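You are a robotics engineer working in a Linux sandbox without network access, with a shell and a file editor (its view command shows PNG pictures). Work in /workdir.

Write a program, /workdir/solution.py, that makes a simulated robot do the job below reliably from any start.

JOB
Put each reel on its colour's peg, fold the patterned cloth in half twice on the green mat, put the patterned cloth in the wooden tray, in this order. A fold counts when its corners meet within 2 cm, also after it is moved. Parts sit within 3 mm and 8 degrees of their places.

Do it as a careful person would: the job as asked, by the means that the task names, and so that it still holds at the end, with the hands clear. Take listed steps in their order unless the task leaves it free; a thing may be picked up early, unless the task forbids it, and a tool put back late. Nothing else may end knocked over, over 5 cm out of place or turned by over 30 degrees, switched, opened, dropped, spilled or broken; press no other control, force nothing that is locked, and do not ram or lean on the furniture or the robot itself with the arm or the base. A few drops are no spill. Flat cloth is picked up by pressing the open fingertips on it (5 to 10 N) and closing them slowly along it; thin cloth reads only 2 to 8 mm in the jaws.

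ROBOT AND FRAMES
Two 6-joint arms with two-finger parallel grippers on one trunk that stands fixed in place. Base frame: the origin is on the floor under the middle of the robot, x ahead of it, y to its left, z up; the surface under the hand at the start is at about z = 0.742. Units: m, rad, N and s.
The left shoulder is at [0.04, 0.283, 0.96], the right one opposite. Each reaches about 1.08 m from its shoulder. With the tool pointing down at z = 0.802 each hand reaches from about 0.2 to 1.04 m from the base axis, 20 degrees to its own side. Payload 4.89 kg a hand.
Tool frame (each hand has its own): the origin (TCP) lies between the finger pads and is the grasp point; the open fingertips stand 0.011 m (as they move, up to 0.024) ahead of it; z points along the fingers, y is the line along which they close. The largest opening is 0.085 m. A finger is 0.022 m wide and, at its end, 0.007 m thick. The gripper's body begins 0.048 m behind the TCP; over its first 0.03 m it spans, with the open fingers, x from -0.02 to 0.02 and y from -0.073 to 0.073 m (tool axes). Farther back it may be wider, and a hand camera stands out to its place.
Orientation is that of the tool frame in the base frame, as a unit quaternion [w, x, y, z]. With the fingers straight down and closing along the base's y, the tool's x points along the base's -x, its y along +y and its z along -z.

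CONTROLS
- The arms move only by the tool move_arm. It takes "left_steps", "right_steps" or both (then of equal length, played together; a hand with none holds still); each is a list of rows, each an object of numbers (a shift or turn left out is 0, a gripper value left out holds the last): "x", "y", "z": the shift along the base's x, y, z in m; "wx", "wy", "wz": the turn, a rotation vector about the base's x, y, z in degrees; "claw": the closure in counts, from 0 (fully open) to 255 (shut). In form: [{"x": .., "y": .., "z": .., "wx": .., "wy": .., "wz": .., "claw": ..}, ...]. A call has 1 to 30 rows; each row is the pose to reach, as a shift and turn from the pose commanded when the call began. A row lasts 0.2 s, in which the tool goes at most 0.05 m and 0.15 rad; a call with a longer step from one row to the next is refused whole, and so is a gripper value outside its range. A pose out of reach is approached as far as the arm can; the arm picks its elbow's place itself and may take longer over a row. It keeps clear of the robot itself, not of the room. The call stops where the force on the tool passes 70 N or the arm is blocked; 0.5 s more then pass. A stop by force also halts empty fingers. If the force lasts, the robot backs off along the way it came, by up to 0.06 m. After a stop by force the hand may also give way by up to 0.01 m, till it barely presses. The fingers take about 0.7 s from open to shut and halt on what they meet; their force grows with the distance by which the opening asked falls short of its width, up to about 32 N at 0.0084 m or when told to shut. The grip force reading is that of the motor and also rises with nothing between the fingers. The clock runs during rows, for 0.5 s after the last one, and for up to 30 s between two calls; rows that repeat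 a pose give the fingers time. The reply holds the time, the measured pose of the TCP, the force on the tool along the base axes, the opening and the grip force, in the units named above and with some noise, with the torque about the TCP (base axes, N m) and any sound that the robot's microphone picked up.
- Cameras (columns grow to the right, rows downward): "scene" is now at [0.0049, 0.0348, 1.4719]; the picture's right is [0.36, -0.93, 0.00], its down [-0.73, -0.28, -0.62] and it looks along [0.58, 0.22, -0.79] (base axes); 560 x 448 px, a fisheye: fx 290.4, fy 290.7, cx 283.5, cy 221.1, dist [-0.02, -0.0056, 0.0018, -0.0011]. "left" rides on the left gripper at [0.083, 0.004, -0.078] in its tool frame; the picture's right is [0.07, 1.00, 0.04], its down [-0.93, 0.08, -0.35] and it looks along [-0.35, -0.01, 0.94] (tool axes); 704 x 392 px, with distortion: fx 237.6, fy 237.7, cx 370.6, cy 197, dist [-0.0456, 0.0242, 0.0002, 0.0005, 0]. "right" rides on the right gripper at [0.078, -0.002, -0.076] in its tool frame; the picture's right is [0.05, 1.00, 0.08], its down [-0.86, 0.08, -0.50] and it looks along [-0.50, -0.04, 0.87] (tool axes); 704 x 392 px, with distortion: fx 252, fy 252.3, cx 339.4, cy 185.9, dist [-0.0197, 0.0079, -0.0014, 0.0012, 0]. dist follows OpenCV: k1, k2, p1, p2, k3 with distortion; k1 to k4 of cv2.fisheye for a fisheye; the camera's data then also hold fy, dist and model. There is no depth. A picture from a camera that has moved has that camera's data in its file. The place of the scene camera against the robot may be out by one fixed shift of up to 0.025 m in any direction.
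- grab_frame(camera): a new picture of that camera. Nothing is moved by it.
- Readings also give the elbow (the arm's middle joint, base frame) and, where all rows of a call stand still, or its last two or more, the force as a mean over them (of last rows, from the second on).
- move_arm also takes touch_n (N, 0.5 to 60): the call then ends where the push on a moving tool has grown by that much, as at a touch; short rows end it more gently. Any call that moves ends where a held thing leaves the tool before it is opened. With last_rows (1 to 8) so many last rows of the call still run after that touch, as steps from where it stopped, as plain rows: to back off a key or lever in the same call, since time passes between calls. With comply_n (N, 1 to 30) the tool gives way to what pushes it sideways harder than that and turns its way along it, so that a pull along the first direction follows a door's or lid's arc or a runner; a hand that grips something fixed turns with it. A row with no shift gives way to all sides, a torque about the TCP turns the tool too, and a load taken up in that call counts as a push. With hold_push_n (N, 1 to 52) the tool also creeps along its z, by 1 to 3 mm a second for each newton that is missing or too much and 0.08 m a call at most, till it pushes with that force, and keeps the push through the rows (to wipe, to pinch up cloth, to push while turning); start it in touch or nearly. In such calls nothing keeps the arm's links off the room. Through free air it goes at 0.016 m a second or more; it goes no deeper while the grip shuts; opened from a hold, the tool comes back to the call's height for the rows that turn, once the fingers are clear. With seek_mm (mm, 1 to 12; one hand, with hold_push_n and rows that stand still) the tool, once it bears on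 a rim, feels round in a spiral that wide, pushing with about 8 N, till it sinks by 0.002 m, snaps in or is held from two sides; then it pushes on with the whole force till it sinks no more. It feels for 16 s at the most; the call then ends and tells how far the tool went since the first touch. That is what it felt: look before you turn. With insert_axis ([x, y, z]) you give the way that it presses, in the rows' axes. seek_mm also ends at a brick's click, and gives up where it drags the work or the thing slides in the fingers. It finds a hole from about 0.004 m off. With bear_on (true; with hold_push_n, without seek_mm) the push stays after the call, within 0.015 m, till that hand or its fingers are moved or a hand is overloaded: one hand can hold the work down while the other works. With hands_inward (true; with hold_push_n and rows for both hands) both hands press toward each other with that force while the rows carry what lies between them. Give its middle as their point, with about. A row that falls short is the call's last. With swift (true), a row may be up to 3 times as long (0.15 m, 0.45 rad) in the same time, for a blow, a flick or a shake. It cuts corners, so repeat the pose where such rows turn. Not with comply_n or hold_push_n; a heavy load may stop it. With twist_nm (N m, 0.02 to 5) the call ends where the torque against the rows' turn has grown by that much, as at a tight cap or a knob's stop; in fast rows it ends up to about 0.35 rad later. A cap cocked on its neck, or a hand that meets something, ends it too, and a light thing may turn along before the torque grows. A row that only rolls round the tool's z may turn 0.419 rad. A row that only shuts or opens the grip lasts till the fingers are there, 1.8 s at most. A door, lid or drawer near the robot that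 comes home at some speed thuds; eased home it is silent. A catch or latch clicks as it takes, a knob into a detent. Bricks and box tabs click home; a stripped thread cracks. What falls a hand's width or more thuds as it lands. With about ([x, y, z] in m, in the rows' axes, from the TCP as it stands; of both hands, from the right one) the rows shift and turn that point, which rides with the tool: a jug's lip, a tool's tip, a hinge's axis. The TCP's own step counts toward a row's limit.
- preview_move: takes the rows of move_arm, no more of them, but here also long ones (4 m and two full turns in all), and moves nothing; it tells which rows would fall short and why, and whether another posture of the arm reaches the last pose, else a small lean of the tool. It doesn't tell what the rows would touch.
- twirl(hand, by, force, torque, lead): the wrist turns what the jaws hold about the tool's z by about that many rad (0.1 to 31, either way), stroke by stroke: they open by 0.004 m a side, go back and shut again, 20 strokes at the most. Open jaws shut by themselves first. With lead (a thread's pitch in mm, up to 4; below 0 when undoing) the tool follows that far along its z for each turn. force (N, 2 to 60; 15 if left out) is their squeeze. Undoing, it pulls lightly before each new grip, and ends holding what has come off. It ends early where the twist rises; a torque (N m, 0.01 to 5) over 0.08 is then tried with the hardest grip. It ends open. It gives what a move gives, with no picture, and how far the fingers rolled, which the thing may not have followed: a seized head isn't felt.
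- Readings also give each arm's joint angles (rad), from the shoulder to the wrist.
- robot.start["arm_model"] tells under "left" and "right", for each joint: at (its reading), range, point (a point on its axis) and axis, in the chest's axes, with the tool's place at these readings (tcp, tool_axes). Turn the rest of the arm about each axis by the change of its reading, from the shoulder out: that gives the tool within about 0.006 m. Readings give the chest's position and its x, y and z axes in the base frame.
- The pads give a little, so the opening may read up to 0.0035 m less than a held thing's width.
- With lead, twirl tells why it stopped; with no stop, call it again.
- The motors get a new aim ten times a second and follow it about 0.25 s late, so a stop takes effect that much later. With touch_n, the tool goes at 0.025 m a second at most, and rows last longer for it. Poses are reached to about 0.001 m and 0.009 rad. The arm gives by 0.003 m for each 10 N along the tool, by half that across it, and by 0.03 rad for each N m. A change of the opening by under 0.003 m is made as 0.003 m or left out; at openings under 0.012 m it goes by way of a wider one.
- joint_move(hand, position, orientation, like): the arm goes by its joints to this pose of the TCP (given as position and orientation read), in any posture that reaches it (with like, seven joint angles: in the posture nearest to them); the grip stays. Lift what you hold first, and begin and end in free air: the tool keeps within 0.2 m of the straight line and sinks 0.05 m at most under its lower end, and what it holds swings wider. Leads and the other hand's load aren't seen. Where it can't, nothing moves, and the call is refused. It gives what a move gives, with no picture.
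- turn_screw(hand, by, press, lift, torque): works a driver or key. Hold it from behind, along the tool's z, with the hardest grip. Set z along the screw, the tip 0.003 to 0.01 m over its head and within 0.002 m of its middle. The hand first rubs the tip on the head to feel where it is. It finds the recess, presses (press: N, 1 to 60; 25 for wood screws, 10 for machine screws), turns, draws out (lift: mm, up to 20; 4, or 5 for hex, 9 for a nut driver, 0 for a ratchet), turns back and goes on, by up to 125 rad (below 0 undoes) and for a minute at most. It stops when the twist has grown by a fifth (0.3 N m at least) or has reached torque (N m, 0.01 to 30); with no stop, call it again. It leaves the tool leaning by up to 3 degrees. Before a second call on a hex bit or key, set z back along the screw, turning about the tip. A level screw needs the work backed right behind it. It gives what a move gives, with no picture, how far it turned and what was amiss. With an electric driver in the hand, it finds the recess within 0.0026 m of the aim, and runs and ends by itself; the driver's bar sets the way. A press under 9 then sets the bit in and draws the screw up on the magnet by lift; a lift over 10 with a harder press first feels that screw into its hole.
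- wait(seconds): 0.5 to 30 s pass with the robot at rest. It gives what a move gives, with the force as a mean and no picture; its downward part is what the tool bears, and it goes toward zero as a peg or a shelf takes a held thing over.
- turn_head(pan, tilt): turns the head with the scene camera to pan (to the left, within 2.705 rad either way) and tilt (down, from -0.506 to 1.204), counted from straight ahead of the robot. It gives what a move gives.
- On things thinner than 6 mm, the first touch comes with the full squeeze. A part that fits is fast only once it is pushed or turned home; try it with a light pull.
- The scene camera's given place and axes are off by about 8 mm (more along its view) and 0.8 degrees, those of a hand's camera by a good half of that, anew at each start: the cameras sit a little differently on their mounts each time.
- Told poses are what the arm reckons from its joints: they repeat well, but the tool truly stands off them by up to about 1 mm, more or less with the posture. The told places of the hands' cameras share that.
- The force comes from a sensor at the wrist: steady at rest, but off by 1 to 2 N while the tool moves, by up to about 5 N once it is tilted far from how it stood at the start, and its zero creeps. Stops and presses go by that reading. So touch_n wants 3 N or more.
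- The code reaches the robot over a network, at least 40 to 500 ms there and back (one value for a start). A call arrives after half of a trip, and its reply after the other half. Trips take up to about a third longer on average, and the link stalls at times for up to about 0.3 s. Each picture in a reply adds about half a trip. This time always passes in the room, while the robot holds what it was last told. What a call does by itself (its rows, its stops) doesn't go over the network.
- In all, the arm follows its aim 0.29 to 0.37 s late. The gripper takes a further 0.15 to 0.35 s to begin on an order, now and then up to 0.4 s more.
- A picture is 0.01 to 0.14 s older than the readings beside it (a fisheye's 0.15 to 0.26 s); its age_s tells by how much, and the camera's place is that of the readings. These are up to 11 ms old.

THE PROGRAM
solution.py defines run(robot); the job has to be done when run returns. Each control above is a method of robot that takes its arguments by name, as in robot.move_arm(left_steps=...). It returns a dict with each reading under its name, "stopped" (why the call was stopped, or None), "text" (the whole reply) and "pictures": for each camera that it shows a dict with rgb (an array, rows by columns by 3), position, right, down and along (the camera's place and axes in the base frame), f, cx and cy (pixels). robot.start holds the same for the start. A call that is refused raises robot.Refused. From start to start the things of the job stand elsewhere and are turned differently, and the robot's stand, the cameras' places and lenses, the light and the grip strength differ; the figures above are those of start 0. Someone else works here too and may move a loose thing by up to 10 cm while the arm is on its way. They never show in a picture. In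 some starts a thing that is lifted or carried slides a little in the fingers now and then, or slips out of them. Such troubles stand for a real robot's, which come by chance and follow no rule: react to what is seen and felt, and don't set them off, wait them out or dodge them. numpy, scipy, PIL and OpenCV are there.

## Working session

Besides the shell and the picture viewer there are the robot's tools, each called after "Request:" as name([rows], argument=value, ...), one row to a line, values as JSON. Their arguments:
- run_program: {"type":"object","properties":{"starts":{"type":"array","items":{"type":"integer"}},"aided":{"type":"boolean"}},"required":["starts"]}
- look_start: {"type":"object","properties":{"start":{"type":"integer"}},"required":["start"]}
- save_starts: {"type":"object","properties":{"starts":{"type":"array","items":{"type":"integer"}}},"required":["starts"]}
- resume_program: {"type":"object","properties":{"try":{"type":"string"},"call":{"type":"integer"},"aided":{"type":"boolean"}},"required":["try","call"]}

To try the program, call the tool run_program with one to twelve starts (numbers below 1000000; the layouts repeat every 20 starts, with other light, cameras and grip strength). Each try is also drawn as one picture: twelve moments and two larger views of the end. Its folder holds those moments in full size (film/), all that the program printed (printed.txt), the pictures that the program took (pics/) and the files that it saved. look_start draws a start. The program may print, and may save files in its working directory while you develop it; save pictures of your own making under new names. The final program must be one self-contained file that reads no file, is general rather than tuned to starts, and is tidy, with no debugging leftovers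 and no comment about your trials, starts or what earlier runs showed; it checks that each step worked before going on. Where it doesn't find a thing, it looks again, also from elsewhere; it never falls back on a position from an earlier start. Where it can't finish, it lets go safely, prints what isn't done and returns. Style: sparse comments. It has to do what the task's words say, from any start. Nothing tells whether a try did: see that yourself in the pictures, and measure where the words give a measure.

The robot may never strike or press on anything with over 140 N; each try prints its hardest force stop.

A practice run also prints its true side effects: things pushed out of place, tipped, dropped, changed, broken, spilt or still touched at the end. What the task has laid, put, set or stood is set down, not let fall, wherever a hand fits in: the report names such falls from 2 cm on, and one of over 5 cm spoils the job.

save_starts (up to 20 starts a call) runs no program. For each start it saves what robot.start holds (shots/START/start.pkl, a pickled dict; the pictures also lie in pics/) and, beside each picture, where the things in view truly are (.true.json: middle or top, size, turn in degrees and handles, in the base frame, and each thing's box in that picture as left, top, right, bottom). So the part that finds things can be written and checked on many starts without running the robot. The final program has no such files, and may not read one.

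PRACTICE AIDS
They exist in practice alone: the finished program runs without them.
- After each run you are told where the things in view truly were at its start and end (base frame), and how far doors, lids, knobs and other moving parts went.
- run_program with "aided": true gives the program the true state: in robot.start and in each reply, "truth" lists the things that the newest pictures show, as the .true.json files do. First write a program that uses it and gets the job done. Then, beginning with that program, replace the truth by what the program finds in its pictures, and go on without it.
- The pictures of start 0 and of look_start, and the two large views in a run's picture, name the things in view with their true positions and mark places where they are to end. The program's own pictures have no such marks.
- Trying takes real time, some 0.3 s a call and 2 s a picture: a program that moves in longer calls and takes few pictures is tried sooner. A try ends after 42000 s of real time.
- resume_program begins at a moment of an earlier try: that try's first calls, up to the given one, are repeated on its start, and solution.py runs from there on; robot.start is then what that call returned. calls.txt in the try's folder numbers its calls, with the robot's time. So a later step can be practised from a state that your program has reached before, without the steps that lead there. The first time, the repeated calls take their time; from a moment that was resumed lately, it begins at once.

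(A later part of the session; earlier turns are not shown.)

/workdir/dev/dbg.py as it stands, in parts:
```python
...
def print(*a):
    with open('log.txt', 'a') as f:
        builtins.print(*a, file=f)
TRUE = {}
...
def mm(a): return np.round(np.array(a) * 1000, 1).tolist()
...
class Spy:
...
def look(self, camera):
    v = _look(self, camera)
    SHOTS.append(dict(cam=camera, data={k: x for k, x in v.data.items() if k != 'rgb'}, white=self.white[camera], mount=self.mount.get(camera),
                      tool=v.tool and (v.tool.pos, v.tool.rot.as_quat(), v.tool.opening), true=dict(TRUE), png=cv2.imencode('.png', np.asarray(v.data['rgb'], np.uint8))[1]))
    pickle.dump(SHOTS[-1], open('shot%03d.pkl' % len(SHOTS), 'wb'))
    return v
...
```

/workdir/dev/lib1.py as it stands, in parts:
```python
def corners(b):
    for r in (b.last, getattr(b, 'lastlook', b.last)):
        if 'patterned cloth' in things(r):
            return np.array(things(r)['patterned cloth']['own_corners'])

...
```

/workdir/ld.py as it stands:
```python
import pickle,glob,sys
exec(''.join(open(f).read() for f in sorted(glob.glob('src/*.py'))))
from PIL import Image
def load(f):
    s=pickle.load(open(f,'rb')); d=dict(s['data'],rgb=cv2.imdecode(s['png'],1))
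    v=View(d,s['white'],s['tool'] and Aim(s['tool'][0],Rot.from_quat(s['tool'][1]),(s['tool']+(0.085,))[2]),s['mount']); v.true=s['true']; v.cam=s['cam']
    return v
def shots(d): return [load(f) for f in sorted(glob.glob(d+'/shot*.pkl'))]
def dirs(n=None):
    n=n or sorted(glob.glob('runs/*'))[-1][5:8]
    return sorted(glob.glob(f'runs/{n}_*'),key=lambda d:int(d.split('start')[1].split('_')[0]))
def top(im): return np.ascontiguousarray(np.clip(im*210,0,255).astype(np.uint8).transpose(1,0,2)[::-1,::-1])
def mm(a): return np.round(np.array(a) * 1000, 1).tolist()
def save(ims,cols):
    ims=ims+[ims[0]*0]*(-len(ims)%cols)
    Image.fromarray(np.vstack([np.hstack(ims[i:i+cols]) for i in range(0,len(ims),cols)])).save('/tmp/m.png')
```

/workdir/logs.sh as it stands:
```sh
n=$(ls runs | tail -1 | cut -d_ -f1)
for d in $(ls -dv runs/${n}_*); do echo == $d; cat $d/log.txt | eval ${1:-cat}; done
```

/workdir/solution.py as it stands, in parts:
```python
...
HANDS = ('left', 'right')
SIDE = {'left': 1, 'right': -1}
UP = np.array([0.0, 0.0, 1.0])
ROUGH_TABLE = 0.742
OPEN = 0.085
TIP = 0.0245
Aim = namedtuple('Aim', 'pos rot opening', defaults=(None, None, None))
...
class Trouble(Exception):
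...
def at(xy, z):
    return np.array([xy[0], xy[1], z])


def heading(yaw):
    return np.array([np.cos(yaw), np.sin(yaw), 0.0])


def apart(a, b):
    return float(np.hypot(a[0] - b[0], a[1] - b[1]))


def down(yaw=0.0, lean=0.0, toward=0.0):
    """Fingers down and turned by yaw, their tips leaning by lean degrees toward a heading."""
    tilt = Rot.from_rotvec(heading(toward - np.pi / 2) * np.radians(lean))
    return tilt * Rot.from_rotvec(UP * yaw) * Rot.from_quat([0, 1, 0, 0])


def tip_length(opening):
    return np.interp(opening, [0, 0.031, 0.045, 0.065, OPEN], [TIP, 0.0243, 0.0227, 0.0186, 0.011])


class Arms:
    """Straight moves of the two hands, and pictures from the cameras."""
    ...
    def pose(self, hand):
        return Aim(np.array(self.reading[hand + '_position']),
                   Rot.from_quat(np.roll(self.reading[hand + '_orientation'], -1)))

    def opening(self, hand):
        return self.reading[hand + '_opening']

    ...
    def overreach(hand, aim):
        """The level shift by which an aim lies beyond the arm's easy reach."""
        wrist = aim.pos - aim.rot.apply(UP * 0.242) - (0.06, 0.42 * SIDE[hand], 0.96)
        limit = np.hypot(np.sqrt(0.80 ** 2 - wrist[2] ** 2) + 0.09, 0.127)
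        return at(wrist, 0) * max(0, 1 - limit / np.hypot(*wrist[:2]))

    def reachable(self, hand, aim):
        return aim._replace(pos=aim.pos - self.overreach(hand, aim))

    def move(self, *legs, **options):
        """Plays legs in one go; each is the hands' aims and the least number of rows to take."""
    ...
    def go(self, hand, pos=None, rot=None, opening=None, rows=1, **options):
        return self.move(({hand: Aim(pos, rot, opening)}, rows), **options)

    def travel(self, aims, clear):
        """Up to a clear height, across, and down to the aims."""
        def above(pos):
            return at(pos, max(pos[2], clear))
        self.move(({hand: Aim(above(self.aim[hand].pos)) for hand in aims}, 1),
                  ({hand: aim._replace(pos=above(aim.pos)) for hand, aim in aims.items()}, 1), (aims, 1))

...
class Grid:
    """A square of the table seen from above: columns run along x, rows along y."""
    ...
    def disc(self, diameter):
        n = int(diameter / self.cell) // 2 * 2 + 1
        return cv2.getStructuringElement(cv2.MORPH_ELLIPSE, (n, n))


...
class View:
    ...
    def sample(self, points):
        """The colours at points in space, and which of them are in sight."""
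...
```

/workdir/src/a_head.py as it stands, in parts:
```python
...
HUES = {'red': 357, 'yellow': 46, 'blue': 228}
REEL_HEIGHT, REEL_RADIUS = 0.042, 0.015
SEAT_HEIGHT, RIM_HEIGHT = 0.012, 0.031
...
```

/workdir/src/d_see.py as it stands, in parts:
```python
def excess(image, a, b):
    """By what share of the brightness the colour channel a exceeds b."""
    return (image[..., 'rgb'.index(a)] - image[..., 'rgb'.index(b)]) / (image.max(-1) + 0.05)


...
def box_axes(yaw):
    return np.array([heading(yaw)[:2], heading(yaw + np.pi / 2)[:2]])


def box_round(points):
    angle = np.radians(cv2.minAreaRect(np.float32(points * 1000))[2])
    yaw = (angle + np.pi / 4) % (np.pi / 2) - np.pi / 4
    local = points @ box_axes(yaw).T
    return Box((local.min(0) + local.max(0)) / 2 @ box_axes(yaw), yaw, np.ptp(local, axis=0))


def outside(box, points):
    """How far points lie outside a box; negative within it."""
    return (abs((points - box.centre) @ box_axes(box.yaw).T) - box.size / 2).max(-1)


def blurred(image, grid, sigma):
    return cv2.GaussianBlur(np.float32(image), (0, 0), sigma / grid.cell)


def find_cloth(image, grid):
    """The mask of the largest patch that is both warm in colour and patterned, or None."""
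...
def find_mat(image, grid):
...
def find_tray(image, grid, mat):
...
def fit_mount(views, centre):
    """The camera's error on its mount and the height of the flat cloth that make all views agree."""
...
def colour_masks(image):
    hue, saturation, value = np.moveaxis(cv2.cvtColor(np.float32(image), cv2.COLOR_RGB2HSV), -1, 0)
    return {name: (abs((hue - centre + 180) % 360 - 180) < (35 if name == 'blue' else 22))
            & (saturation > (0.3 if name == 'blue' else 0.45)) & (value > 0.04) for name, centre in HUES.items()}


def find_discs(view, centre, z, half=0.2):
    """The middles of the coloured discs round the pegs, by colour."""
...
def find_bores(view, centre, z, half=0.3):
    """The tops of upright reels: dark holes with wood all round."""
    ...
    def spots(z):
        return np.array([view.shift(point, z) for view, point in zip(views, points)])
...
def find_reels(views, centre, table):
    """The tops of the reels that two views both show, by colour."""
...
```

```bash
cd /workdir && cat >> src/d_see.py <<'EOF'

def mosaic(views, grid, z):
    """One top view from several, each spot taken from the nearest camera that sees it."""
    images, seen = zip(*[view.sample(grid.points(z)) for view in views])
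    cost = [np.linalg.norm(grid.xy - view.eye[:2], axis=-1) + 9 * ~sight for view, sight in zip(views, seen)]
    return np.choose(np.argmin(cost, axis=0)[..., None], images)


def find_outline(image, grid):
    """The cloth's four corners, from straight lines fitted to its sides."""
    cloth = find_cloth(image, grid)
    if cloth is None:
        return None
    vivid = (excess(image, 'r', 'g') > 0.15) & (excess(image, 'r', 'b') > 0.3)
    points = grid.xy[vivid & (cv2.dilate(np.uint8(cloth), grid.disc(0.016)) > 0)]
    box = box_round(points)
    lines = []
    for k in range(4):
        axes = box_axes(box.yaw + k * np.pi / 2)
        out, along = ((points - box.centre) @ axes.T).T
        ends = np.linspace(along.min() + 0.012, along.max() - 0.012, int(np.ptp(along) / 0.024) + 1)
        parts = [np.flatnonzero((along >= a) & (along < b)) for a, b in zip(ends, ends[1:])]
        edge = [part[out[part].argmax()] for part in parts if len(part)]
        slope, offset = least_squares(lambda c: np.polyval(c, along[edge]) - out[edge], [0, np.median(out[edge])],
                                      loss='cauchy', f_scale=0.002).x
        lines.append([*(axes[0] - slope * axes[1]), -offset])
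    crossings = np.cross(lines, np.roll(lines, -1, axis=0))
    return Outline(box.centre + crossings[:, :2] / crossings[:, 2:], cloth.sum() * grid.cell ** 2)


class Outline:
    """A four-sided cloth; its length runs away from the robot, its width across."""

    def __init__(self, corners, area):
        far_left, near_left, near_right, far_right = self.corners = corners
        self.centre = corners.mean(0)
        self.middle = {'left': (far_left + near_left) / 2, 'right': (far_right + near_right) / 2,
                       'near': (near_left + near_right) / 2, 'far': (far_left + far_right) / 2}
        self.length = apart(self.middle['far'], self.middle['near'])
        self.width = apart(self.middle['left'], self.middle['right'])
        x, y = self.middle['left'] - self.middle['right']
        self.yaw = np.arctan2(-x, y)
        self.filled = area / (self.length * self.width)

    def measures(self, length, width, slack):
        return max(abs(self.length - length), abs(self.width - width)) < slack and abs(self.filled - 1) < 0.1

EOF
cat > src/e_job.py <<'EOF'

class Job:
    def __init__(self, robot):
        self.robot = robot
        self.arms = Arms(robot)
        self.table = self.mat_top = ROUGH_TABLE
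        self.mat = self.tray = self.reel_area = self.cloth_size = None
        self.reels, self.pegs = {}, {}

    @property
    def high(self):
        return self.table + 0.3

    def park(self, hand):
        spot = at(self.mat.centre + (-0.1, 0.36 * SIDE[hand]), self.high + 0.03)
        self.arms.travel({hand: self.arms.reachable(hand, Aim(spot, down(), OPEN))}, self.high)

    def look_from(self, hand, spot, height, rot, clear=0.0):
        aim = self.arms.reachable(hand, Aim(at(spot, self.table + height), rot))
        self.arms.travel({hand: aim}, max(clear, aim.pos[2]))
        return self.arms.look(hand)

    def get_bearings(self):
        self.scan_table()
        heights = []
        for hand in HANDS:
            heights.append(self.calibrate(hand))
            self.park(hand)
        self.mat_top = np.mean(heights) - 0.001
        self.table = self.mat_top - 0.002

    def scan_table(self):
        """Rough places of the mat, the tray and the reels, from the head."""
        grid = Grid((0.75, 0.0), 0.7, 0.004)
        for head in (None, (0.0, 0.9), (-0.5, 0.9), (0.5, 0.9), (0.0, 0.6)):
            if head:
                self.arms.travel({hand: Aim(np.array([0.5, 0.6 * SIDE[hand], self.high + 0.1])) for hand in HANDS},
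                                 self.high + 0.1)
                self.robot.turn_head(pan=head[0], tilt=head[1])
            image = self.arms.look('scene').sample(grid.points(self.table + 0.01))[0]
            self.mat = find_mat(image, grid)
            self.tray = self.mat and find_tray(image, grid, self.mat)
            if not self.tray:
                continue
            free = (outside(self.mat, grid.xy) > 0.01) & (outside(self.tray, grid.xy) > 0.01)
            together = np.min([blurred(mask & free, grid, 0.06) for mask in colour_masks(image).values()], axis=0)
            if together.max() > 0.005:
                self.reel_area = grid.xy.reshape(-1, 2)[together.argmax()]
                return
        raise Trouble('the mat, the cloth, the tray or the reels are not in sight')

    def calibrate(self, hand):
        """Fits the hand's camera to views of the cloth's pattern and gives the cloth's height."""
        side = SIDE[hand]
        poses = ((down(), 0.3), (down(1.3 * side), 0.17), (down(0, 25), 0.2),
                 (down(-0.6 * side, 20, -1.3 * side), 0.2), (down(-1.57 * side), 0.22))
        for nearer in (0.05, 0.0, 0.1):
            spot = self.mat.centre - (nearer, 0)
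            views = [self.look_from(hand, spot, height, rot) for rot, height in poses]
            fit = fit_mount(views, self.mat.centre)
            if fit is not None:
                self.arms.mount[hand] = fit[:6]
                return fit[6]
        raise Trouble(f'the {hand} camera gives no steady view of the cloth')

    # Reels

    def place_reels(self):
        for _ in range(8):
            self.survey_reels()
            loose = [colour for colour in HUES if not self.seated(colour)]
            if not loose:
                return
            colour = max(loose, key=lambda name: self.roomiest(name, self.reels[name])[0])
            try:
                self.place_reel(colour)
            except Slipped:
                pass
            self.arms.go('right', at(self.arms.aim['right'].pos, self.table + 0.12))
            self.arms.go('right', opening=OPEN)
        raise Trouble('a reel does not go on its peg')

    def seated(self, colour):
        top, peg = self.reels[colour], self.pegs[colour]
        return apart(top, peg) < 0.005 and top[2] - peg[2] < REEL_HEIGHT + 0.008

    def survey_reels(self):
        self.reels, self.pegs = {}, {}
        for offset in ((0.05, 0), (0.14, 0), (0, 0.1), (0, -0.1), (0.25, 0), (0.1, 0.25)):
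            spot = self.reel_area + offset
            views = [self.look_from('right', spot + (0, y), 0.24, down()) for y in (0.11, -0.11)]
            self.reels.update(find_reels(views, spot, self.table))
            for view in views:
                self.pegs.update(find_discs(view, spot, self.table + SEAT_HEIGHT))
            if len(self.reels) == len(self.pegs) == len(HUES):
                return
        raise Trouble('a reel or its peg is not in sight')

    def roomiest(self, colour, spot):
        """The room beside the fingers at a reel's place, and the turn of the hand that gives the most."""
        others = [p[:2] for name, p in self.reels.items() if name != colour]
        others += [p[:2] for p in self.pegs.values() if apart(p, spot) > 0.02]
        fingers = np.array(list(product((-0.011, 0, 0.011), (-0.04, -0.03, -0.022, 0.022, 0.03, 0.04))))
        options = []
        for yaw in np.radians(np.arange(-90, 91, 6)):
            points = spot[:2] + fingers @ box_axes(yaw)
            room = np.linalg.norm(points[:, None] - others, axis=-1).min() - REEL_RADIUS
            options.append((min(room, outside(self.tray, points).min(), 0.02) - 0.002 * abs(yaw), yaw))
        return max(options)

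    def close_look(self, spot, yaw, find):
        """Hovers beside a spot until the thing found there is seen from nearly straight above."""
        for _ in range(3):
            view = self.look_from('right', spot + heading(yaw) * 0.045, 0.11, down(yaw))
            found = min(find(view), key=lambda point: apart(point, spot), default=None)
            if found is None or apart(found, spot) < 0.008:
                return found
            spot = found
        return None

    def place_reel(self, colour):
        arms, known = self.arms, self.reels[colour]
        yaw = self.roomiest(colour, known)[1]
        arms.travel({'right': Aim(at(known, self.table + 0.11), down(yaw), 0.046)}, self.table + 0.11)
        top = self.close_look(known, yaw, lambda view: find_bores(view, known, known[2], 0.025))
        if top is None:
            return
        grasp = top - UP * 0.008
        arms.go('right', top + UP * 0.035)
        if arms.go('right', grasp, touch_n=5):
            return
        arms.go('right', opening=0.033, rows=2)
        arms.go('right', opening=0.0, rows=3)
        if arms.pose('right').opening < 0.018:
            return
        arms.go('right', at(grasp, self.table + 0.11), rows=4)
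        peg, peg_yaw = self.pegs[colour], self.roomiest(colour, self.pegs[colour])[1]
        peg = self.close_look(peg, peg_yaw, lambda view: [
            spot for name, spot in find_discs(view, peg, peg[2], 0.05).items() if name == colour])
        if peg is None or not self.thread_on(peg + UP * (grasp[2] - self.table)):
            arms.travel({'right': Aim(grasp + UP * 0.02, down(yaw))}, self.table + 0.11)
            arms.go('right', grasp - UP * 0.003, touch_n=4)
        arms.go('right', opening=0.042, rows=3)

    def thread_on(self, home):
        """Lowers the held reel over a peg and tells whether it went down."""
        arms = self.arms
        arms.go('right', at(home, arms.aim['right'].pos[2]), rows=3)
        arms.go('right', home + UP * 0.045, rows=2)
        arms.go('right', home - UP * 0.004, touch_n=4)
        if arms.pose('right').pos[2] > home[2] + 0.018:
            arms.go('right', rows=2, hold_push_n=8, seek_mm=6)
        return arms.pose('right').pos[2] < home[2] + 0.018

    def survey_tray(self):
        for _ in range(2):
            centre = self.tray.centre
            views = [self.look_from('right', centre + (x, 0), 0.3, down(0, lean)) for x, lean in ((-0.05, 0), (0.05, 15))]
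            grid = Grid(centre, 0.35, 0.002)
            tray = find_tray(mosaic(views, grid, self.table + RIM_HEIGHT), grid, self.mat)
            if tray:
                self.tray = tray
                return
            self.scan_table()
        raise Trouble('the tray is not in sight')

    # Cloth

    def survey_cloth(self):
        """The outline of the cloth on the mat, seen by both hands."""
        arms, centre = self.arms, self.mat.centre
        for spread in (0.13, 0.17, 0.1):
            aims = {hand: Aim(at(centre + (0, spread * side), self.high), down(-side * np.pi / 2), OPEN)
                    for hand, side in SIDE.items()}
            for hand, aim in aims.items():
                while arms.overreach(hand, aim).any():
                    aim.pos[0] -= 0.01
            arms.travel(aims, self.high)
            grid = Grid(centre, 0.36, 0.0015)
            image = mosaic([arms.look(hand) for hand in HANDS], grid, self.mat_top + 0.003)
            outline = find_outline(image, grid)
            if outline:
                self.mat = find_mat(image, grid) or self.mat
                return outline
        raise Trouble('the cloth is not in sight')

    def touch_down(self, grips, opening):
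        """Sets the open fingertips down on the grips' spots."""
        def above(hand, height):
            spot, rot, _ = grips[hand]
            return Aim(spot + UP * height - rot.apply(UP * tip_length(opening)), rot, opening)
        self.arms.move(*[({hand: above(hand, height) for hand in grips}, 2) for height in (0.08, 0.018)])
        for hand in grips:
            if not self.arms.go(hand, above(hand, -0.015).pos, touch_n=3):
                raise Trouble('the fingers do not meet the cloth')
        return {hand: above(hand, 0).pos for hand in grips}

    def gather(self, grips, strokes):
        """Presses the fingertips on the cloth and draws it into a ridge, in one or more strokes."""
        arms = self.arms
        places = self.touch_down(grips, strokes[0][0])
        for k, (wide, narrow) in enumerate(strokes):
            if k:
                raised = {hand: at(places[hand], arms.pose(hand).pos[2] + 0.006) for hand in grips}
                arms.move(({hand: Aim(raised[hand], grips[hand].rot) for hand in grips}, 2),
                          (dict.fromkeys(grips, Aim(opening=wide)), 1),
                          ({hand: Aim(raised[hand] - UP * 0.002) for hand in grips}, 1))
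            steps = np.linspace(wide, narrow, int(np.ceil((wide - narrow) / 0.0135)) + 1)[1:]
            openings = [None] * 4 + list(steps) + [0] * (4 if narrow == 0 else 0)
            arms.move(*[(dict.fromkeys(grips, Aim(opening=opening)), 1) for opening in openings], hold_push_n=6)

    def sweep(self, grips, yaw, *stations):
        """Leads the fingertips through stations: way ahead of the spots, height, lean, rows, opening."""
        legs = []
        for ahead, height, lean, rows, *opening in stations:
            legs.append(({hand: station(grip, yaw, ahead, height, lean, *opening) for hand, grip in grips.items()}, rows))
        self.arms.move(*legs)

    def slide(self, spot, yaw, *goals):
        """Presses the left hand on the cloth and slides it through goals: place and turn."""
        arms = self.arms
        self.touch_down({'left': Aim(at(spot, self.mat_top), down(yaw))}, OPEN)
        z = arms.aim['left'].pos[2]
        legs = [({'left': Aim()}, 2)]
        for place, turn, rows in goals:
            legs.append(({'left': Aim(at(place, z), down(yaw + turn))}, rows))
        arms.move(*legs, hold_push_n=4)
        arms.go('left', arms.aim['left'].pos + UP * 0.08, rows=3)

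    def crease_grips(self, cloth, insets, tilt=0.0):
        """Grips on the cloth's middle line, with the cameras outward."""
        across = heading(cloth.yaw + np.pi / 2)
        return {hand: Aim(at(cloth.middle[hand], self.mat_top) - across * side * inset,
                          down(cloth.yaw - side * np.pi / 2, tilt * (side > 0), cloth.yaw - np.pi / 2))
                for (hand, side), inset in zip(SIDE.items(), insets)}

    def hang_and_lay(self, grips, yaw, hang, crease, height):
        """Lifts the cloth by its middle line so that the halves hang together, and trails it down."""
        self.sweep(grips, yaw, (0, 0.03, 0, 3), (0, hang + 0.05, 15, 6))
        shift = at(crease, self.mat_top) - np.mean([grip.pos for grip in grips.values()], axis=0)
        for hand, grip in grips.items():
            shift -= self.arms.overreach(hand, station(Aim(grip.pos + shift, grip.rot), yaw, 0.29, hang + 0.05, 35))
        ends = {hand: Aim(grip.pos + shift, grip.rot) for hand, grip in grips.items()}
        self.sweep(ends, yaw, (0.29, hang + 0.05, 35, 8))
        self.sweep(ends, yaw, (0.27, hang + 0.035, 35, 1), (0.15, hang - 0.015, 30, 5),
                   (0.09, hang - 0.06, 35, 3), (0, height, 45, 6))
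        self.sweep(ends, yaw, (0, height + 0.004, 45, 3, 0.016), (-0.035, height + 0.04, 45, 3), (0, 0.1, 20, 4))

    def fold_first(self):
        for _ in range(3):
            cloth = self.survey_cloth()
            grips = self.crease_grips(cloth, (0.032, 0.032))
            beyond = self.arms.overreach('right', station(grips['right'], cloth.yaw, 0, 0, 0))[:2]
            if np.linalg.norm(beyond) < 0.003:
                break
            way = -beyond / np.linalg.norm(beyond)
            self.park('right')
            self.slide(cloth.centre + way * 0.1, cloth.yaw, (cloth.centre + way * 0.105 - beyond, 0, 8))
        self.cloth_size = cloth.length, cloth.width
        self.gather(grips, [(0.036, 0.012), (0.04, 0)])
        self.hang_and_lay(grips, cloth.yaw, cloth.length / 2 - 0.032, self.mat.centre - heading(cloth.yaw)[:2] * 0.08, 0.012)

    def turn_cloth(self):
        cloth = self.survey_cloth()
        self.park('right')
        goal = self.mat.centre.copy()
        while self.arms.overreach('right', Aim(at(goal, self.table), down())).any() and apart(goal, self.mat.centre) < 0.11:
            goal -= (0.003, 0.01)
        self.slide(cloth.centre, cloth.yaw, (self.mat.centre, np.pi / 2 + self.mat.yaw - cloth.yaw, 17),
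                   (goal, np.pi / 2 + self.mat.yaw - cloth.yaw, 8))

    def fold_second(self):
        arms = self.arms
        cloth = self.survey_cloth()
        seed = self.crease_grips(cloth, (0.025, 0.045))['right']
        self.gather({'right': seed}, [(0.036, 0.012), (0.04, 0.012)])
        pos = arms.pose('right').pos
        arms.move(({'right': Aim(pos + UP * 0.006)}, 2), ({'right': Aim(opening=0.04)}, 1),
                  ({'right': Aim(pos + UP * 0.05)}, 1))
        grips = {'left': self.crease_grips(self.survey_cloth(), (0.025, 0.045), 8)['left'], 'right': seed}
        self.gather(grips, [(0.055, 0)])
        self.hang_and_lay(grips, cloth.yaw, cloth.length / 2 - 0.045, cloth.centre - heading(cloth.yaw)[:2] * 0.08, 0.014)

    def scoop(self, cloth):
        """Slides the lower finger along the mat under the crease while the jaws shut."""
        grip = Aim(at(cloth.middle['near'], self.mat_top), down(cloth.yaw + np.pi / 2))
        sin, cos = np.sin(np.radians(50)), np.cos(np.radians(50))

        def lower_tip_at(ahead, height, opening, rows):
            short = TIP - tip_length(opening)
            return (ahead + opening / 2 * cos + short * sin, height + (opening / 2 + 0.007) * sin - short * cos,
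                    50, rows, opening)

        self.sweep({'right': grip}, cloth.yaw, lower_tip_at(-0.02, 0.08, 0.05, 1), lower_tip_at(-0.02, 0.0005, 0.05, 6))
        self.sweep({'right': grip}, cloth.yaw, lower_tip_at(0.021, 0, 0.05, 4), lower_tip_at(0.029, 0, 0.03, 3),
                   lower_tip_at(0.037, 0, 0.015, 3), lower_tip_at(0.045, 0, 0, 5))
        return grip

    def put_in_tray(self):
        cloth = self.survey_cloth()
        self.park('left')
        self.survey_tray()
        hang = cloth.length - 0.01
        self.arms.travel({'right': Aim(at(cloth.middle['near'], self.table + 0.2), down(cloth.yaw + np.pi / 2, 50, cloth.yaw))}, 0)
        grip = self.scoop(cloth)
        self.sweep({'right': grip}, cloth.yaw, (0.03, 0.06, 45, 5), (0.06, hang + 0.07, 45, 8))
        tray = self.tray
        half = tray.size[0] / 2
        end = {'right': Aim(at(tray.centre, self.table + 0.005), down(tray.yaw + np.pi / 2))}
        self.sweep(end, tray.yaw, (half + 0.025, hang + 0.07, 50, 16), (half + 0.025, hang + 0.025, 50, 3))
        last = 0.015 - cloth.length / 2
        self.sweep(end, tray.yaw, (half - 0.035, hang - 0.01, 45, 3), (half - 0.105, hang - 0.07, 40, 4), (last, 0.016, 35, 6))
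        self.sweep(end, tray.yaw, (last, 0.022, 35, 3, 0.025), (last - 0.02, 0.035, 35, 3), (last - 0.05, 0.1, 35, 3))


def station(grip, yaw, ahead, height, lean, opening=None):
    """The aim that puts the shut fingertips ahead of and above a grip's spot, leaning along yaw."""
    rot = Rot.from_rotvec(heading(yaw - np.pi / 2) * np.radians(lean)) * grip.rot
    return Aim(grip.pos + heading(yaw) * ahead + UP * height - rot.apply(UP * TIP), rot, opening)

EOF
cat > dev/trace.py <<'EOF'

def gap():
    c = TRUE['patterned cloth']; C = np.array(c['own_corners']); d = lambda i, j: np.round(1000 * (C[i] - C[j])[:2]).astype(int).tolist()
    return 'f1 %s %s f2 %s %s max %d top %d' % (d(0, 3), d(1, 2), d(0, 1), d(3, 2), 1000 * max(np.linalg.norm(p - q) for p in C for q in C), 1000 * (c['top_z'] - TRUE['green mat']['top'][2]))
def after(name, say):
    f = getattr(Job, name)
    def g(self, *a, **k):
        r = f(self, *a, **k)
        try: print(name, round(self.arms.reading['t']), say(self, r, *a))
        except KeyError as e: print(name, 'no', e)
        return r
    setattr(Job, name, g)
ops = lambda s: mm([s.arms.pose(h).opening for h in HANDS])
after('thread_on', lambda s, r, home: (r, mm(s.arms.pose('right').pos - home), ops(s)[1]))
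after('survey_cloth', lambda s, r, *a: (mm([r.length, r.width]), round(r.filled, 2), gap() if TRUE else ''))
after('gather', lambda s, r, *a: ops(s))
after('scoop', lambda s, r, *a: ops(s))
after('survey_tray', lambda s, r: (mm(s.tray.centre - TRUE['wooden tray']['centre'][:2]), mm(s.tray.size - TRUE['wooden tray']['size'][:2])))
EOF
cat > dev/f2.py <<'EOF'

def run(robot):
    job = Job(Spy(robot))
    try:
        job.get_bearings(); job.survey_tray()
        try:
            job.place_reels()
        except Trouble as e:
            print('REELS', e)
        job.fold_first(); job.turn_cloth(); job.fold_second(); job.put_in_tray()
        job.look_from('right', job.tray.centre, 0.2, down()); print('END', gap())
    except Exception:
        import traceback; print(traceback.format_exc()[-700:])
EOF
cat src/*.py dev/dbg.py dev/trace.py dev/f2.py > solution.py
```

```text
(no output)
```

Request:
run_program(starts=[0,1,8,13,14,18], aided=true)

```text
start 0: the program ran to its end; ended at 429 s after 208 calls; force stops 0; side effects: none; picture: runs/022_start0/film.png
truly, at the start (base frame, m): blue thread reel middle [0.511, -0.238, 0.764], turned 43.0 degrees; yellow thread reel middle [0.513, -0.086, 0.764], turned -180.0 degrees; red thread reel middle [0.533, -0.286, 0.764], turned -100.0 degrees; patterned cloth middle [0.649, 0.188, 0.745], its own corners [[0.844, 0.025, 0.744], [0.814, 0.38, 0.744], [0.455, 0.352, 0.744], [0.485, -0.006, 0.744]], 100% lying open; green mat top [0.665, 0.164, 0.744], turned 87.0 degrees; order tray top [0.73, -0.232, 0.748], turned -92.0 degrees; wooden tray middle [0.73, -0.232, 0.758], turned -92.0 degrees; reel holder middle [0.453, -0.223, 0.764], turned -96.0 degrees
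truly, at the end (base frame, m): blue thread reel middle [0.511, -0.238, 0.764], turned 43.0 degrees; yellow thread reel middle [0.457, -0.219, 0.776], turned 125.0 degrees; red thread reel middle [0.45, -0.278, 0.776], turned -17.0 degrees; patterned cloth middle [0.722, -0.226, 0.752], its own corners [[0.802, -0.131, 0.748], [0.774, -0.201, 0.748], [0.809, -0.147, 0.748], [0.802, -0.138, 0.748]], 24% lying open; green mat top [0.665, 0.164, 0.744], turned 87.0 degrees; order tray top [0.73, -0.232, 0.748], turned -92.0 degrees; wooden tray middle [0.73, -0.232, 0.758], turned -92.0 degrees; reel holder middle [0.456, -0.219, 0.764], turned -96.0 degrees; teal t-shirt middle [0.673, 0.628, 0.768], its own corners (two of the hem, then the upper outer ends) [[0.69, 0.619, 0.743], [0.659, 0.679, 0.744], [0.639, 0.716, 0.748], [0.736, 0.552, 0.743]], the middle of its top edge [0.678, 0.743, 0.744], 24% lying open

start 1: the program ran to its end; ended at 237 s after 151 calls; force stops 0; side effects: wax print is still touched; picture: runs/022_start1/film.png
truly, at the start (base frame, m): blue thread reel middle [0.503, -0.255, 0.756], turned -80.0 degrees; yellow thread reel middle [0.604, -0.213, 0.756], turned 123.0 degrees; red thread reel middle [0.538, -0.109, 0.756], turned -39.0 degrees; patterned cloth middle [0.608, 0.254, 0.739], its own corners [[0.822, 0.116, 0.738], [0.748, 0.465, 0.738], [0.395, 0.392, 0.738], [0.47, 0.041, 0.738]], 100% lying open; green mat top [0.623, 0.28, 0.738], turned 95.0 degrees; order tray top [0.765, -0.091, 0.741], turned -77.0 degrees; wooden tray middle [0.765, -0.091, 0.751], turned -77.0 degrees; glue bottle middle [0.899, 0.632, 0.824], turned 101.0 degrees; reel holder middle [0.468, -0.113, 0.756], turned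 -94.0 degrees
truly, at the end (base frame, m): yellow thread reel middle [0.468, -0.113, 0.767], turned -177.0 degrees; red thread reel middle [0.463, -0.167, 0.767], turned 15.0 degrees; patterned cloth middle [0.6, 0.275, 0.742], its own corners [[0.723, 0.116, 0.739], [0.649, 0.468, 0.738], [0.637, 0.47, 0.738], [0.72, 0.119, 0.738]], 51% lying open; green mat top [0.623, 0.28, 0.738], turned 95.0 degrees; order tray top [0.765, -0.091, 0.741], turned -77.0 degrees; reel holder middle [0.468, -0.113, 0.756], turned -94.0 degrees; wooden tray middle [0.765, -0.091, 0.751], turned -77.0 degrees

start 8: the program ran to its end; ended at 456 s after 288 calls; force stops 0; side effects: none; picture: runs/022_start8/film.png
truly, at the start (base frame, m): blue thread reel middle [0.624, -0.442, 0.766], turned -121.0 degrees; yellow thread reel middle [0.612, -0.255, 0.766], turned 4.0 degrees; red thread reel middle [0.575, -0.441, 0.766], turned -9.0 degrees; patterned cloth middle [0.689, 0.089, 0.746], its own corners [[0.873, -0.085, 0.746], [0.865, 0.272, 0.746], [0.505, 0.265, 0.746], [0.513, -0.095, 0.746]], 100% lying open; green mat top [0.679, 0.07, 0.746], turned 93.0 degrees; order tray top [0.793, -0.321, 0.748], turned -81.0 degrees; reel holder middle [0.516, -0.332, 0.766], turned -92.0 degrees; wooden tray middle [0.793, -0.321, 0.758], turned -81.0 degrees
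truly, at the end (base frame, m): blue thread reel middle [0.518, -0.27, 0.778], turned -76.0 degrees; yellow thread reel middle [0.516, -0.331, 0.778], turned 46.0 degrees; red thread reel middle [0.513, -0.392, 0.778], turned 38.0 degrees; patterned cloth middle [0.679, 0.074, 0.747], its own corners [[0.854, 0.168, 0.746], [0.495, 0.151, 0.746], [0.496, 0.152, 0.746], [0.856, 0.163, 0.746]], 52% lying open; green mat top [0.679, 0.07, 0.746], turned 93.0 degrees; order tray top [0.793, -0.321, 0.748], turned -81.0 degrees; reel holder middle [0.516, -0.332, 0.766], turned -92.0 degrees; wooden tray middle [0.793, -0.321, 0.758], turned -81.0 degrees

start 13: the program ran to its end; ended at 488 s after 249 calls; force stops 0; side effects: none; picture: runs/022_start13/film.png
truly, at the start (base frame, m): blue thread reel middle [0.512, -0.167, 0.76], turned 139.0 degrees; yellow thread reel middle [0.515, -0.294, 0.76], turned -11.0 degrees; red thread reel middle [0.486, -0.4, 0.76], turned 39.0 degrees; patterned cloth middle [0.703, 0.082, 0.742], its own corners [[0.893, -0.086, 0.742], [0.874, 0.269, 0.742], [0.515, 0.252, 0.742], [0.533, -0.107, 0.742]], 100% lying open; green mat top [0.683, 0.089, 0.742], turned 85.0 degrees; order tray top [0.69, -0.302, 0.745], turned -97.0 degrees; reel holder middle [0.45, -0.286, 0.76], turned -101.0 degrees; wooden tray middle [0.69, -0.302, 0.754], turned -97.0 degrees
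truly, at the end (base frame, m): blue thread reel middle [0.461, -0.231, 0.772], turned -179.0 degrees; yellow thread reel middle [0.45, -0.286, 0.772], turned 37.0 degrees; red thread reel middle [0.438, -0.342, 0.772], turned 81.0 degrees; patterned cloth middle [0.671, -0.303, 0.749], its own corners [[0.765, -0.22, 0.745], [0.76, -0.237, 0.745], [0.764, -0.235, 0.745], [0.765, -0.234, 0.746]], 23% lying open; green mat top [0.683, 0.089, 0.742], turned 85.0 degrees; order tray top [0.69, -0.302, 0.745], turned -97.0 degrees; wooden tray middle [0.69, -0.302, 0.754], turned -97.0 degrees; reel holder middle [0.45, -0.286, 0.76], turned -101.0 degrees; teal t-shirt middle [0.714, 0.552, 0.765], its own corners (two of the hem, then the upper outer ends) [[0.731, 0.542, 0.741], [0.702, 0.604, 0.741], [0.684, 0.642, 0.745], [0.773, 0.473, 0.74]], the middle of its top edge [0.724, 0.666, 0.741], 24% lying open; spray bottle middle [1.009, -0.379, 0.874], turned -51.0 degrees

start 14: the program ran to its end; ended at 232 s after 142 calls; force stops 0; side effects: none; picture: runs/022_start14/film.png
truly, at the start (base frame, m): blue thread reel middle [0.665, -0.45, 0.759], turned 54.0 degrees; yellow thread reel middle [0.75, -0.246, 0.759], turned -2.0 degrees; red thread reel middle [0.747, -0.363, 0.759], turned -70.0 degrees; patterned cloth middle [0.871, 0.029, 0.739], its own corners [[1.057, -0.144, 0.739], [1.046, 0.213, 0.739], [0.686, 0.203, 0.739], [0.697, -0.157, 0.739]], 100% lying open; green mat top [0.845, 0.058, 0.738], turned 88.0 degrees; order tray top [0.964, -0.324, 0.741], turned -82.0 degrees; reel holder middle [0.648, -0.324, 0.759], turned -87.0 degrees
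truly, at the end (base frame, m): blue thread reel middle [0.665, -0.45, 0.759], turned 54.0 degrees; yellow thread reel middle [0.75, -0.246, 0.759], turned -2.0 degrees; red thread reel middle [0.651, -0.386, 0.771], turned -110.0 degrees; patterned cloth middle [0.836, 0.032, 0.74], its own corners [[1.017, 0.115, 0.739], [0.658, 0.123, 0.739], [0.659, 0.121, 0.739], [1.019, 0.11, 0.739]], 51% lying open; green mat top [0.845, 0.058, 0.738], turned 88.0 degrees; order tray top [0.964, -0.324, 0.741], turned -82.0 degrees; reel holder middle [0.648, -0.324, 0.759], turned -87.0 degrees; wooden tray middle [0.964, -0.324, 0.75], turned -82.0 degrees

start 18: the program ran to its end; ended at 313 s after 188 calls; force stops 0; side effects: none; picture: runs/022_start18/film.png
truly, at the start (base frame, m): blue thread reel middle [0.624, -0.299, 0.762], turned 177.0 degrees; yellow thread reel middle [0.695, -0.226, 0.762], turned 150.0 degrees; red thread reel middle [0.646, -0.026, 0.762], turned -31.0 degrees; patterned cloth middle [0.823, 0.25, 0.743], its own corners [[1.006, 0.075, 0.743], [0.999, 0.432, 0.743], [0.639, 0.426, 0.743], [0.646, 0.067, 0.743]], 100% lying open; green mat top [0.82, 0.226, 0.743], turned 91.0 degrees; order tray top [0.895, -0.159, 0.746], turned -78.0 degrees; reel holder middle [0.631, -0.168, 0.762], turned -88.0 degrees
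truly, at the end (base frame, m): blue thread reel middle [0.624, -0.299, 0.762], turned 177.0 degrees; yellow thread reel middle [0.631, -0.168, 0.774], turned -158.0 degrees; red thread reel middle [0.633, -0.226, 0.774], turned 17.0 degrees; patterned cloth middle [0.787, 0.119, 0.744], its own corners [[0.968, 0.207, 0.743], [0.608, 0.206, 0.743], [0.605, 0.2, 0.743], [0.965, 0.204, 0.743]], 52% lying open; green mat top [0.82, 0.226, 0.743], turned 91.0 degrees; order tray top [0.895, -0.159, 0.746], turned -78.0 degrees; reel holder middle [0.631, -0.168, 0.762], turned -88.0 degrees; wooden tray middle [0.895, -0.159, 0.756], turned -78.0 degrees
```

```bash
cd /workdir; bash logs.sh "sed 's/np.float64//g; s/np.True_/T/'"
```

```text
== runs/022_start0
survey_tray 68 ([-0.5, 0.2], [1.0, -0.8])
thread_on 124 (T, [3.4, 4.0, -6.1], 28.3)
thread_on 188 (T, [0.8, -0.4, -0.9], 28.3)
REELS a reel or its peg is not in sight
survey_cloth 260 ([357.6, 357.5], (0.99), 'f1 [359, 31] [359, 28] f2 [30, -355] [30, -358] max 508 top 7')
gather 279 [1.6, 1.6]
survey_cloth 297 ([178.3, 358.2], (0.97), 'f1 [4, 0] [5, -1] f2 [34, -358] [35, -359] max 361 top 12')
survey_cloth 326 ([357.1, 175.5], (0.97), 'f1 [1, 4] [2, 4] f2 [359, -23] [360, -23] max 361 top 13')
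gather 340 [85.1, 11.5]
survey_cloth 348 ([318.0, 175.3], (0.96), 'f1 [1, 5] [2, 5] f2 [328, -25] [329, -25] max 330 top 32')
gather 365 [3.2, 2.3]
survey_cloth 384 ([171.5, 181.2], (0.95), 'f1 [-3, 11] [-6, 7] f2 [-5, 16] [-8, 12] max 25 top 27')
survey_tray 398 ([-0.4, 0.4], [0.4, 0.3])
scoop 408 [84.9, 2.1]
END f1 [0, 7] [-35, -54] f2 [28, 70] [-7, 9] max 75 top 33
== runs/022_start1
survey_tray 54 ([-2.0, 0.2], [-0.7, -1.7])
thread_on 84 (T, [-0.1, 0.6, -0.9], 26.0)
thread_on 133 (T, [0.3, 0.2, -0.5], 25.7)
REELS a reel or its peg is not in sight
survey_cloth 190 ([358.6, 357.5], (0.98), 'f1 [352, 75] [353, 73] f2 [74, -349] [75, -351] max 508 top 7')
gather 226 [1.9, 1.9]
th.yaw, cloth.length / 2 - 0.032, self.mat.centre - heading(cloth.yaw)[:2] * 0.08, 0.012)
    ~~~~~~~~~~~~~~~~~^^^^^^^^^^^^^^^^^^^^^^^^^^^^^^^^^^^^^^^^^^^^^^^^^^^^^^^^^^^^^^^^^^^^^^^^^^^^^^^^^^^^^^^^^^^^^^^^^^^^
  File "solution.py", line 687, in hang_and_lay
    self.sweep(ends, yaw, (0, height + 0.004, 45, 3, 0.016), (-0.035, height + 0.04, 45, 3), (0, 0.1, 20, 4))
    ~~~~~~~~~~^^^^^^^^^^^^^^^^^^^^^^^^^^^^^^^^^^^^^^^^^^^^^^^^^^^^^^^^^^^^^^^^^^^^^^^^^^^^^^^^^^^^^^^^^^^^^^^
  File "solution.py", line 657, in sweep
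    self.arms.move(*legs)
    ~~~~~~~~~~~~~~^^^^^^^
  File "solution.py", line 102, in move
    raise Trouble('a pose is out of reach')
<run_path>.Trouble: a pose is out of reach

== runs/022_start8
survey_tray 60 ([-1.4, -0.1], [-0.5, -2.3])
thread_on 91 (T, [-0.2, 0.2, 1.0], 29.2)
thread_on 144 (T, [0.2, -0.4, 0.6], 29.2)
thread_on 208 (T, [-0.3, -0.2, 0.8], 29.6)
thread_on 286 (T, [0.5, -0.3, -3.7], 29.2)
thread_on 351 (T, [-0.0, 0.8, -1.6], 28.9)
survey_cloth 397 ([357.2, 358.2], (0.99), 'f1 [360, 9] [360, 7] f2 [8, -357] [8, -359] max 507 top 6')
gather 418 [1.7, 2.0]
survey_cloth 435 ([178.1, 358.8], (0.98), 'f1 [6, 2] [-1, 2] f2 [12, -360] [5, -360] max 362 top 10')
 File "solution.py", line 800, in g
    r = f(self, *a, **k)
  File "solution.py", line 618, in survey_cloth
    arms.travel(aims, self.high)
    ~~~~~~~~~~~^^^^^^^^^^^^^^^^^
  File "solution.py", line 124, in travel
    self.move(({hand: Aim(above(self.aim[hand].pos)) for hand in aims}, 1),
    ~~~~~~~~~^^^^^^^^^^^^^^^^^^^^^^^^^^^^^^^^^^^^^^^^^^^^^^^^^^^^^^^^^^^^^^
              ({hand: aim._replace(pos=above(aim.pos)) for hand, aim in aims.items()}, 1), (aims, 1))
              ^^^^^^^^^^^^^^^^^^^^^^^^^^^^^^^^^^^^^^^^^^^^^^^^^^^^^^^^^^^^^^^^^^^^^^^^^^^^^^^^^^^^^^^
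  File "solution.py", line 102, in move
    raise Trouble('a pose is out of reach')
<run_path>.Trouble: a pose is out of reach

== runs/022_start13
survey_tray 69 ([-2.2, 1.1], [0.9, -2.0])
thread_on 106 (T, [-0.3, 0.2, -0.3], 27.1)
thread_on 169 (T, [-0.2, -0.4, -0.3], 27.1)
thread_on 242 (T, [-0.1, 0.4, -0.2], 26.9)
REELS a reel or its peg is not in sight
survey_cloth 316 ([357.4, 357.9], (0.99), 'f1 [360, 21] [359, 17] f2 [19, -355] [18, -359] max 507 top 7')
gather 334 [1.7, 1.7]
survey_cloth 353 ([178.6, 358.8], (0.97), 'f1 [10, 2] [5, 1] f2 [20, -359] [15, -360] max 361 top 13')
survey_cloth 382 ([356.9, 176.2], (0.97), 'f1 [-1, 9] [0, 5] f2 [357, -37] [358, -41] max 360 top 13')
gather 396 [84.7, 12.0]
survey_cloth 406 ([319.4, 176.4], (0.96), 'f1 [0, 10] [0, 6] f2 [329, -32] [329, -36] max 331 top 29')
gather 422 [1.9, 2.4]
survey_cloth 441 ([169.9, 181.4], (0.95), 'f1 [0, 14] [-3, 6] f2 [2, 13] [-1, 5] max 19 top 30')
survey_tray 455 ([-2.5, 1.1], [1.0, -2.1])
scoop 466 [85.2, 1.9]
END f1 [0, 14] [-4, -2] f2 [5, 17] [1, 1] max 17 top 24
== runs/022_start14
survey_tray 58 ([-2.6, 0.8], [-1.6, -4.0])
thread_on 111 (T, [0.1, 0.5, 1.1], 29.5)
REELS a reel or its peg is not in sight
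survey_cloth 172 ([358.4, 357.9], (0.99), 'f1 [360, 13] [360, 10] f2 [11, -357] [11, -360] max 508 top 7')
gather 196 [1.9, 1.5]
survey_cloth 213 ([178.5, 358.8], (0.98), 'f1 [5, 1] [2, 1] f2 [11, -360] [8, -360] max 361 top 13')
 File "solution.py", line 800, in g
    r = f(self, *a, **k)
  File "solution.py", line 618, in survey_cloth
    arms.travel(aims, self.high)
    ~~~~~~~~~~~^^^^^^^^^^^^^^^^^
  File "solution.py", line 124, in travel
    self.move(({hand: Aim(above(self.aim[hand].pos)) for hand in aims}, 1),
    ~~~~~~~~~^^^^^^^^^^^^^^^^^^^^^^^^^^^^^^^^^^^^^^^^^^^^^^^^^^^^^^^^^^^^^^
              ({hand: aim._replace(pos=above(aim.pos)) for hand, aim in aims.items()}, 1), (aims, 1))
              ^^^^^^^^^^^^^^^^^^^^^^^^^^^^^^^^^^^^^^^^^^^^^^^^^^^^^^^^^^^^^^^^^^^^^^^^^^^^^^^^^^^^^^^
  File "solution.py", line 102, in move
    raise Trouble('a pose is out of reach')
<run_path>.Trouble: a pose is out of reach

== runs/022_start18
survey_tray 57 ([-2.1, -1.9], [-0.1, -3.2])
thread_on 111 (T, [-0.4, 0.0, -0.2], 27.7)
thread_on 163 (T, [-0.1, -0.1, -3.7], 27.7)
REELS a reel or its peg is not in sight
survey_cloth 222 ([358.1, 358.8], (0.99), 'f1 [360, 8] [360, 6] f2 [7, -357] [7, -359] max 507 top 7')
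survey_cloth 242 ([357.6, 360.8], (0.99), 'f1 [360, 11] [360, 11] f2 [11, -359] [11, -359] max 508 top 4')
gather 275 [1.7, 1.7]
survey_cloth 292 ([178.6, 360.5], (0.98), 'f1 [3, -3] [7, -2] f2 [10, -360] [14, -359] max 362 top 12')
 File "solution.py", line 800, in g
    r = f(self, *a, **k)
  File "solution.py", line 618, in survey_cloth
    arms.travel(aims, self.high)
    ~~~~~~~~~~~^^^^^^^^^^^^^^^^^
  File "solution.py", line 124, in travel
    self.move(({hand: Aim(above(self.aim[hand].pos)) for hand in aims}, 1),
    ~~~~~~~~~^^^^^^^^^^^^^^^^^^^^^^^^^^^^^^^^^^^^^^^^^^^^^^^^^^^^^^^^^^^^^^
              ({hand: aim._replace(pos=above(aim.pos)) for hand, aim in aims.items()}, 1), (aims, 1))
              ^^^^^^^^^^^^^^^^^^^^^^^^^^^^^^^^^^^^^^^^^^^^^^^^^^^^^^^^^^^^^^^^^^^^^^^^^^^^^^^^^^^^^^^
  File "solution.py", line 102, in move
    raise Trouble('a pose is out of reach')
<run_path>.Trouble: a pose is out of reach
```

```bash
cd /workdir && for s in 1 8 14; do tail -2 runs/022_start$s/calls.txt | cut -c1-300; done; cat > t5.py <<'EOF'
from ld import *
ims=[]
for d in ['runs/022_start0','runs/022_start13']:
    V=shots(d); T=V[-1].true; m=T['green mat']['top']; g=Grid(m,0.22,0.001)
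    for k in (-9,-7,-5):
        im=mosaic(V[k:k+2],g,m[2]+0.003); o=find_outline(im,g)
        cv2.polylines(im,[np.int32((o.corners-g.origin)/g.cell)],True,(0,1,1))
        ims.append(top(im))
    ims.append(top(V[-1].sample(Grid(T['order tray']['top'],0.22,0.001).points(m[2]+0.01))[0]))
save(ims,4)
EOF
python3 t5.py
```

```text
150 235.1 s move_arm
151 236.5 s move_arm
287 452.1 s move_arm
288 455.9 s move_arm
141 229.9 s move_arm
142 231.6 s move_arm
```

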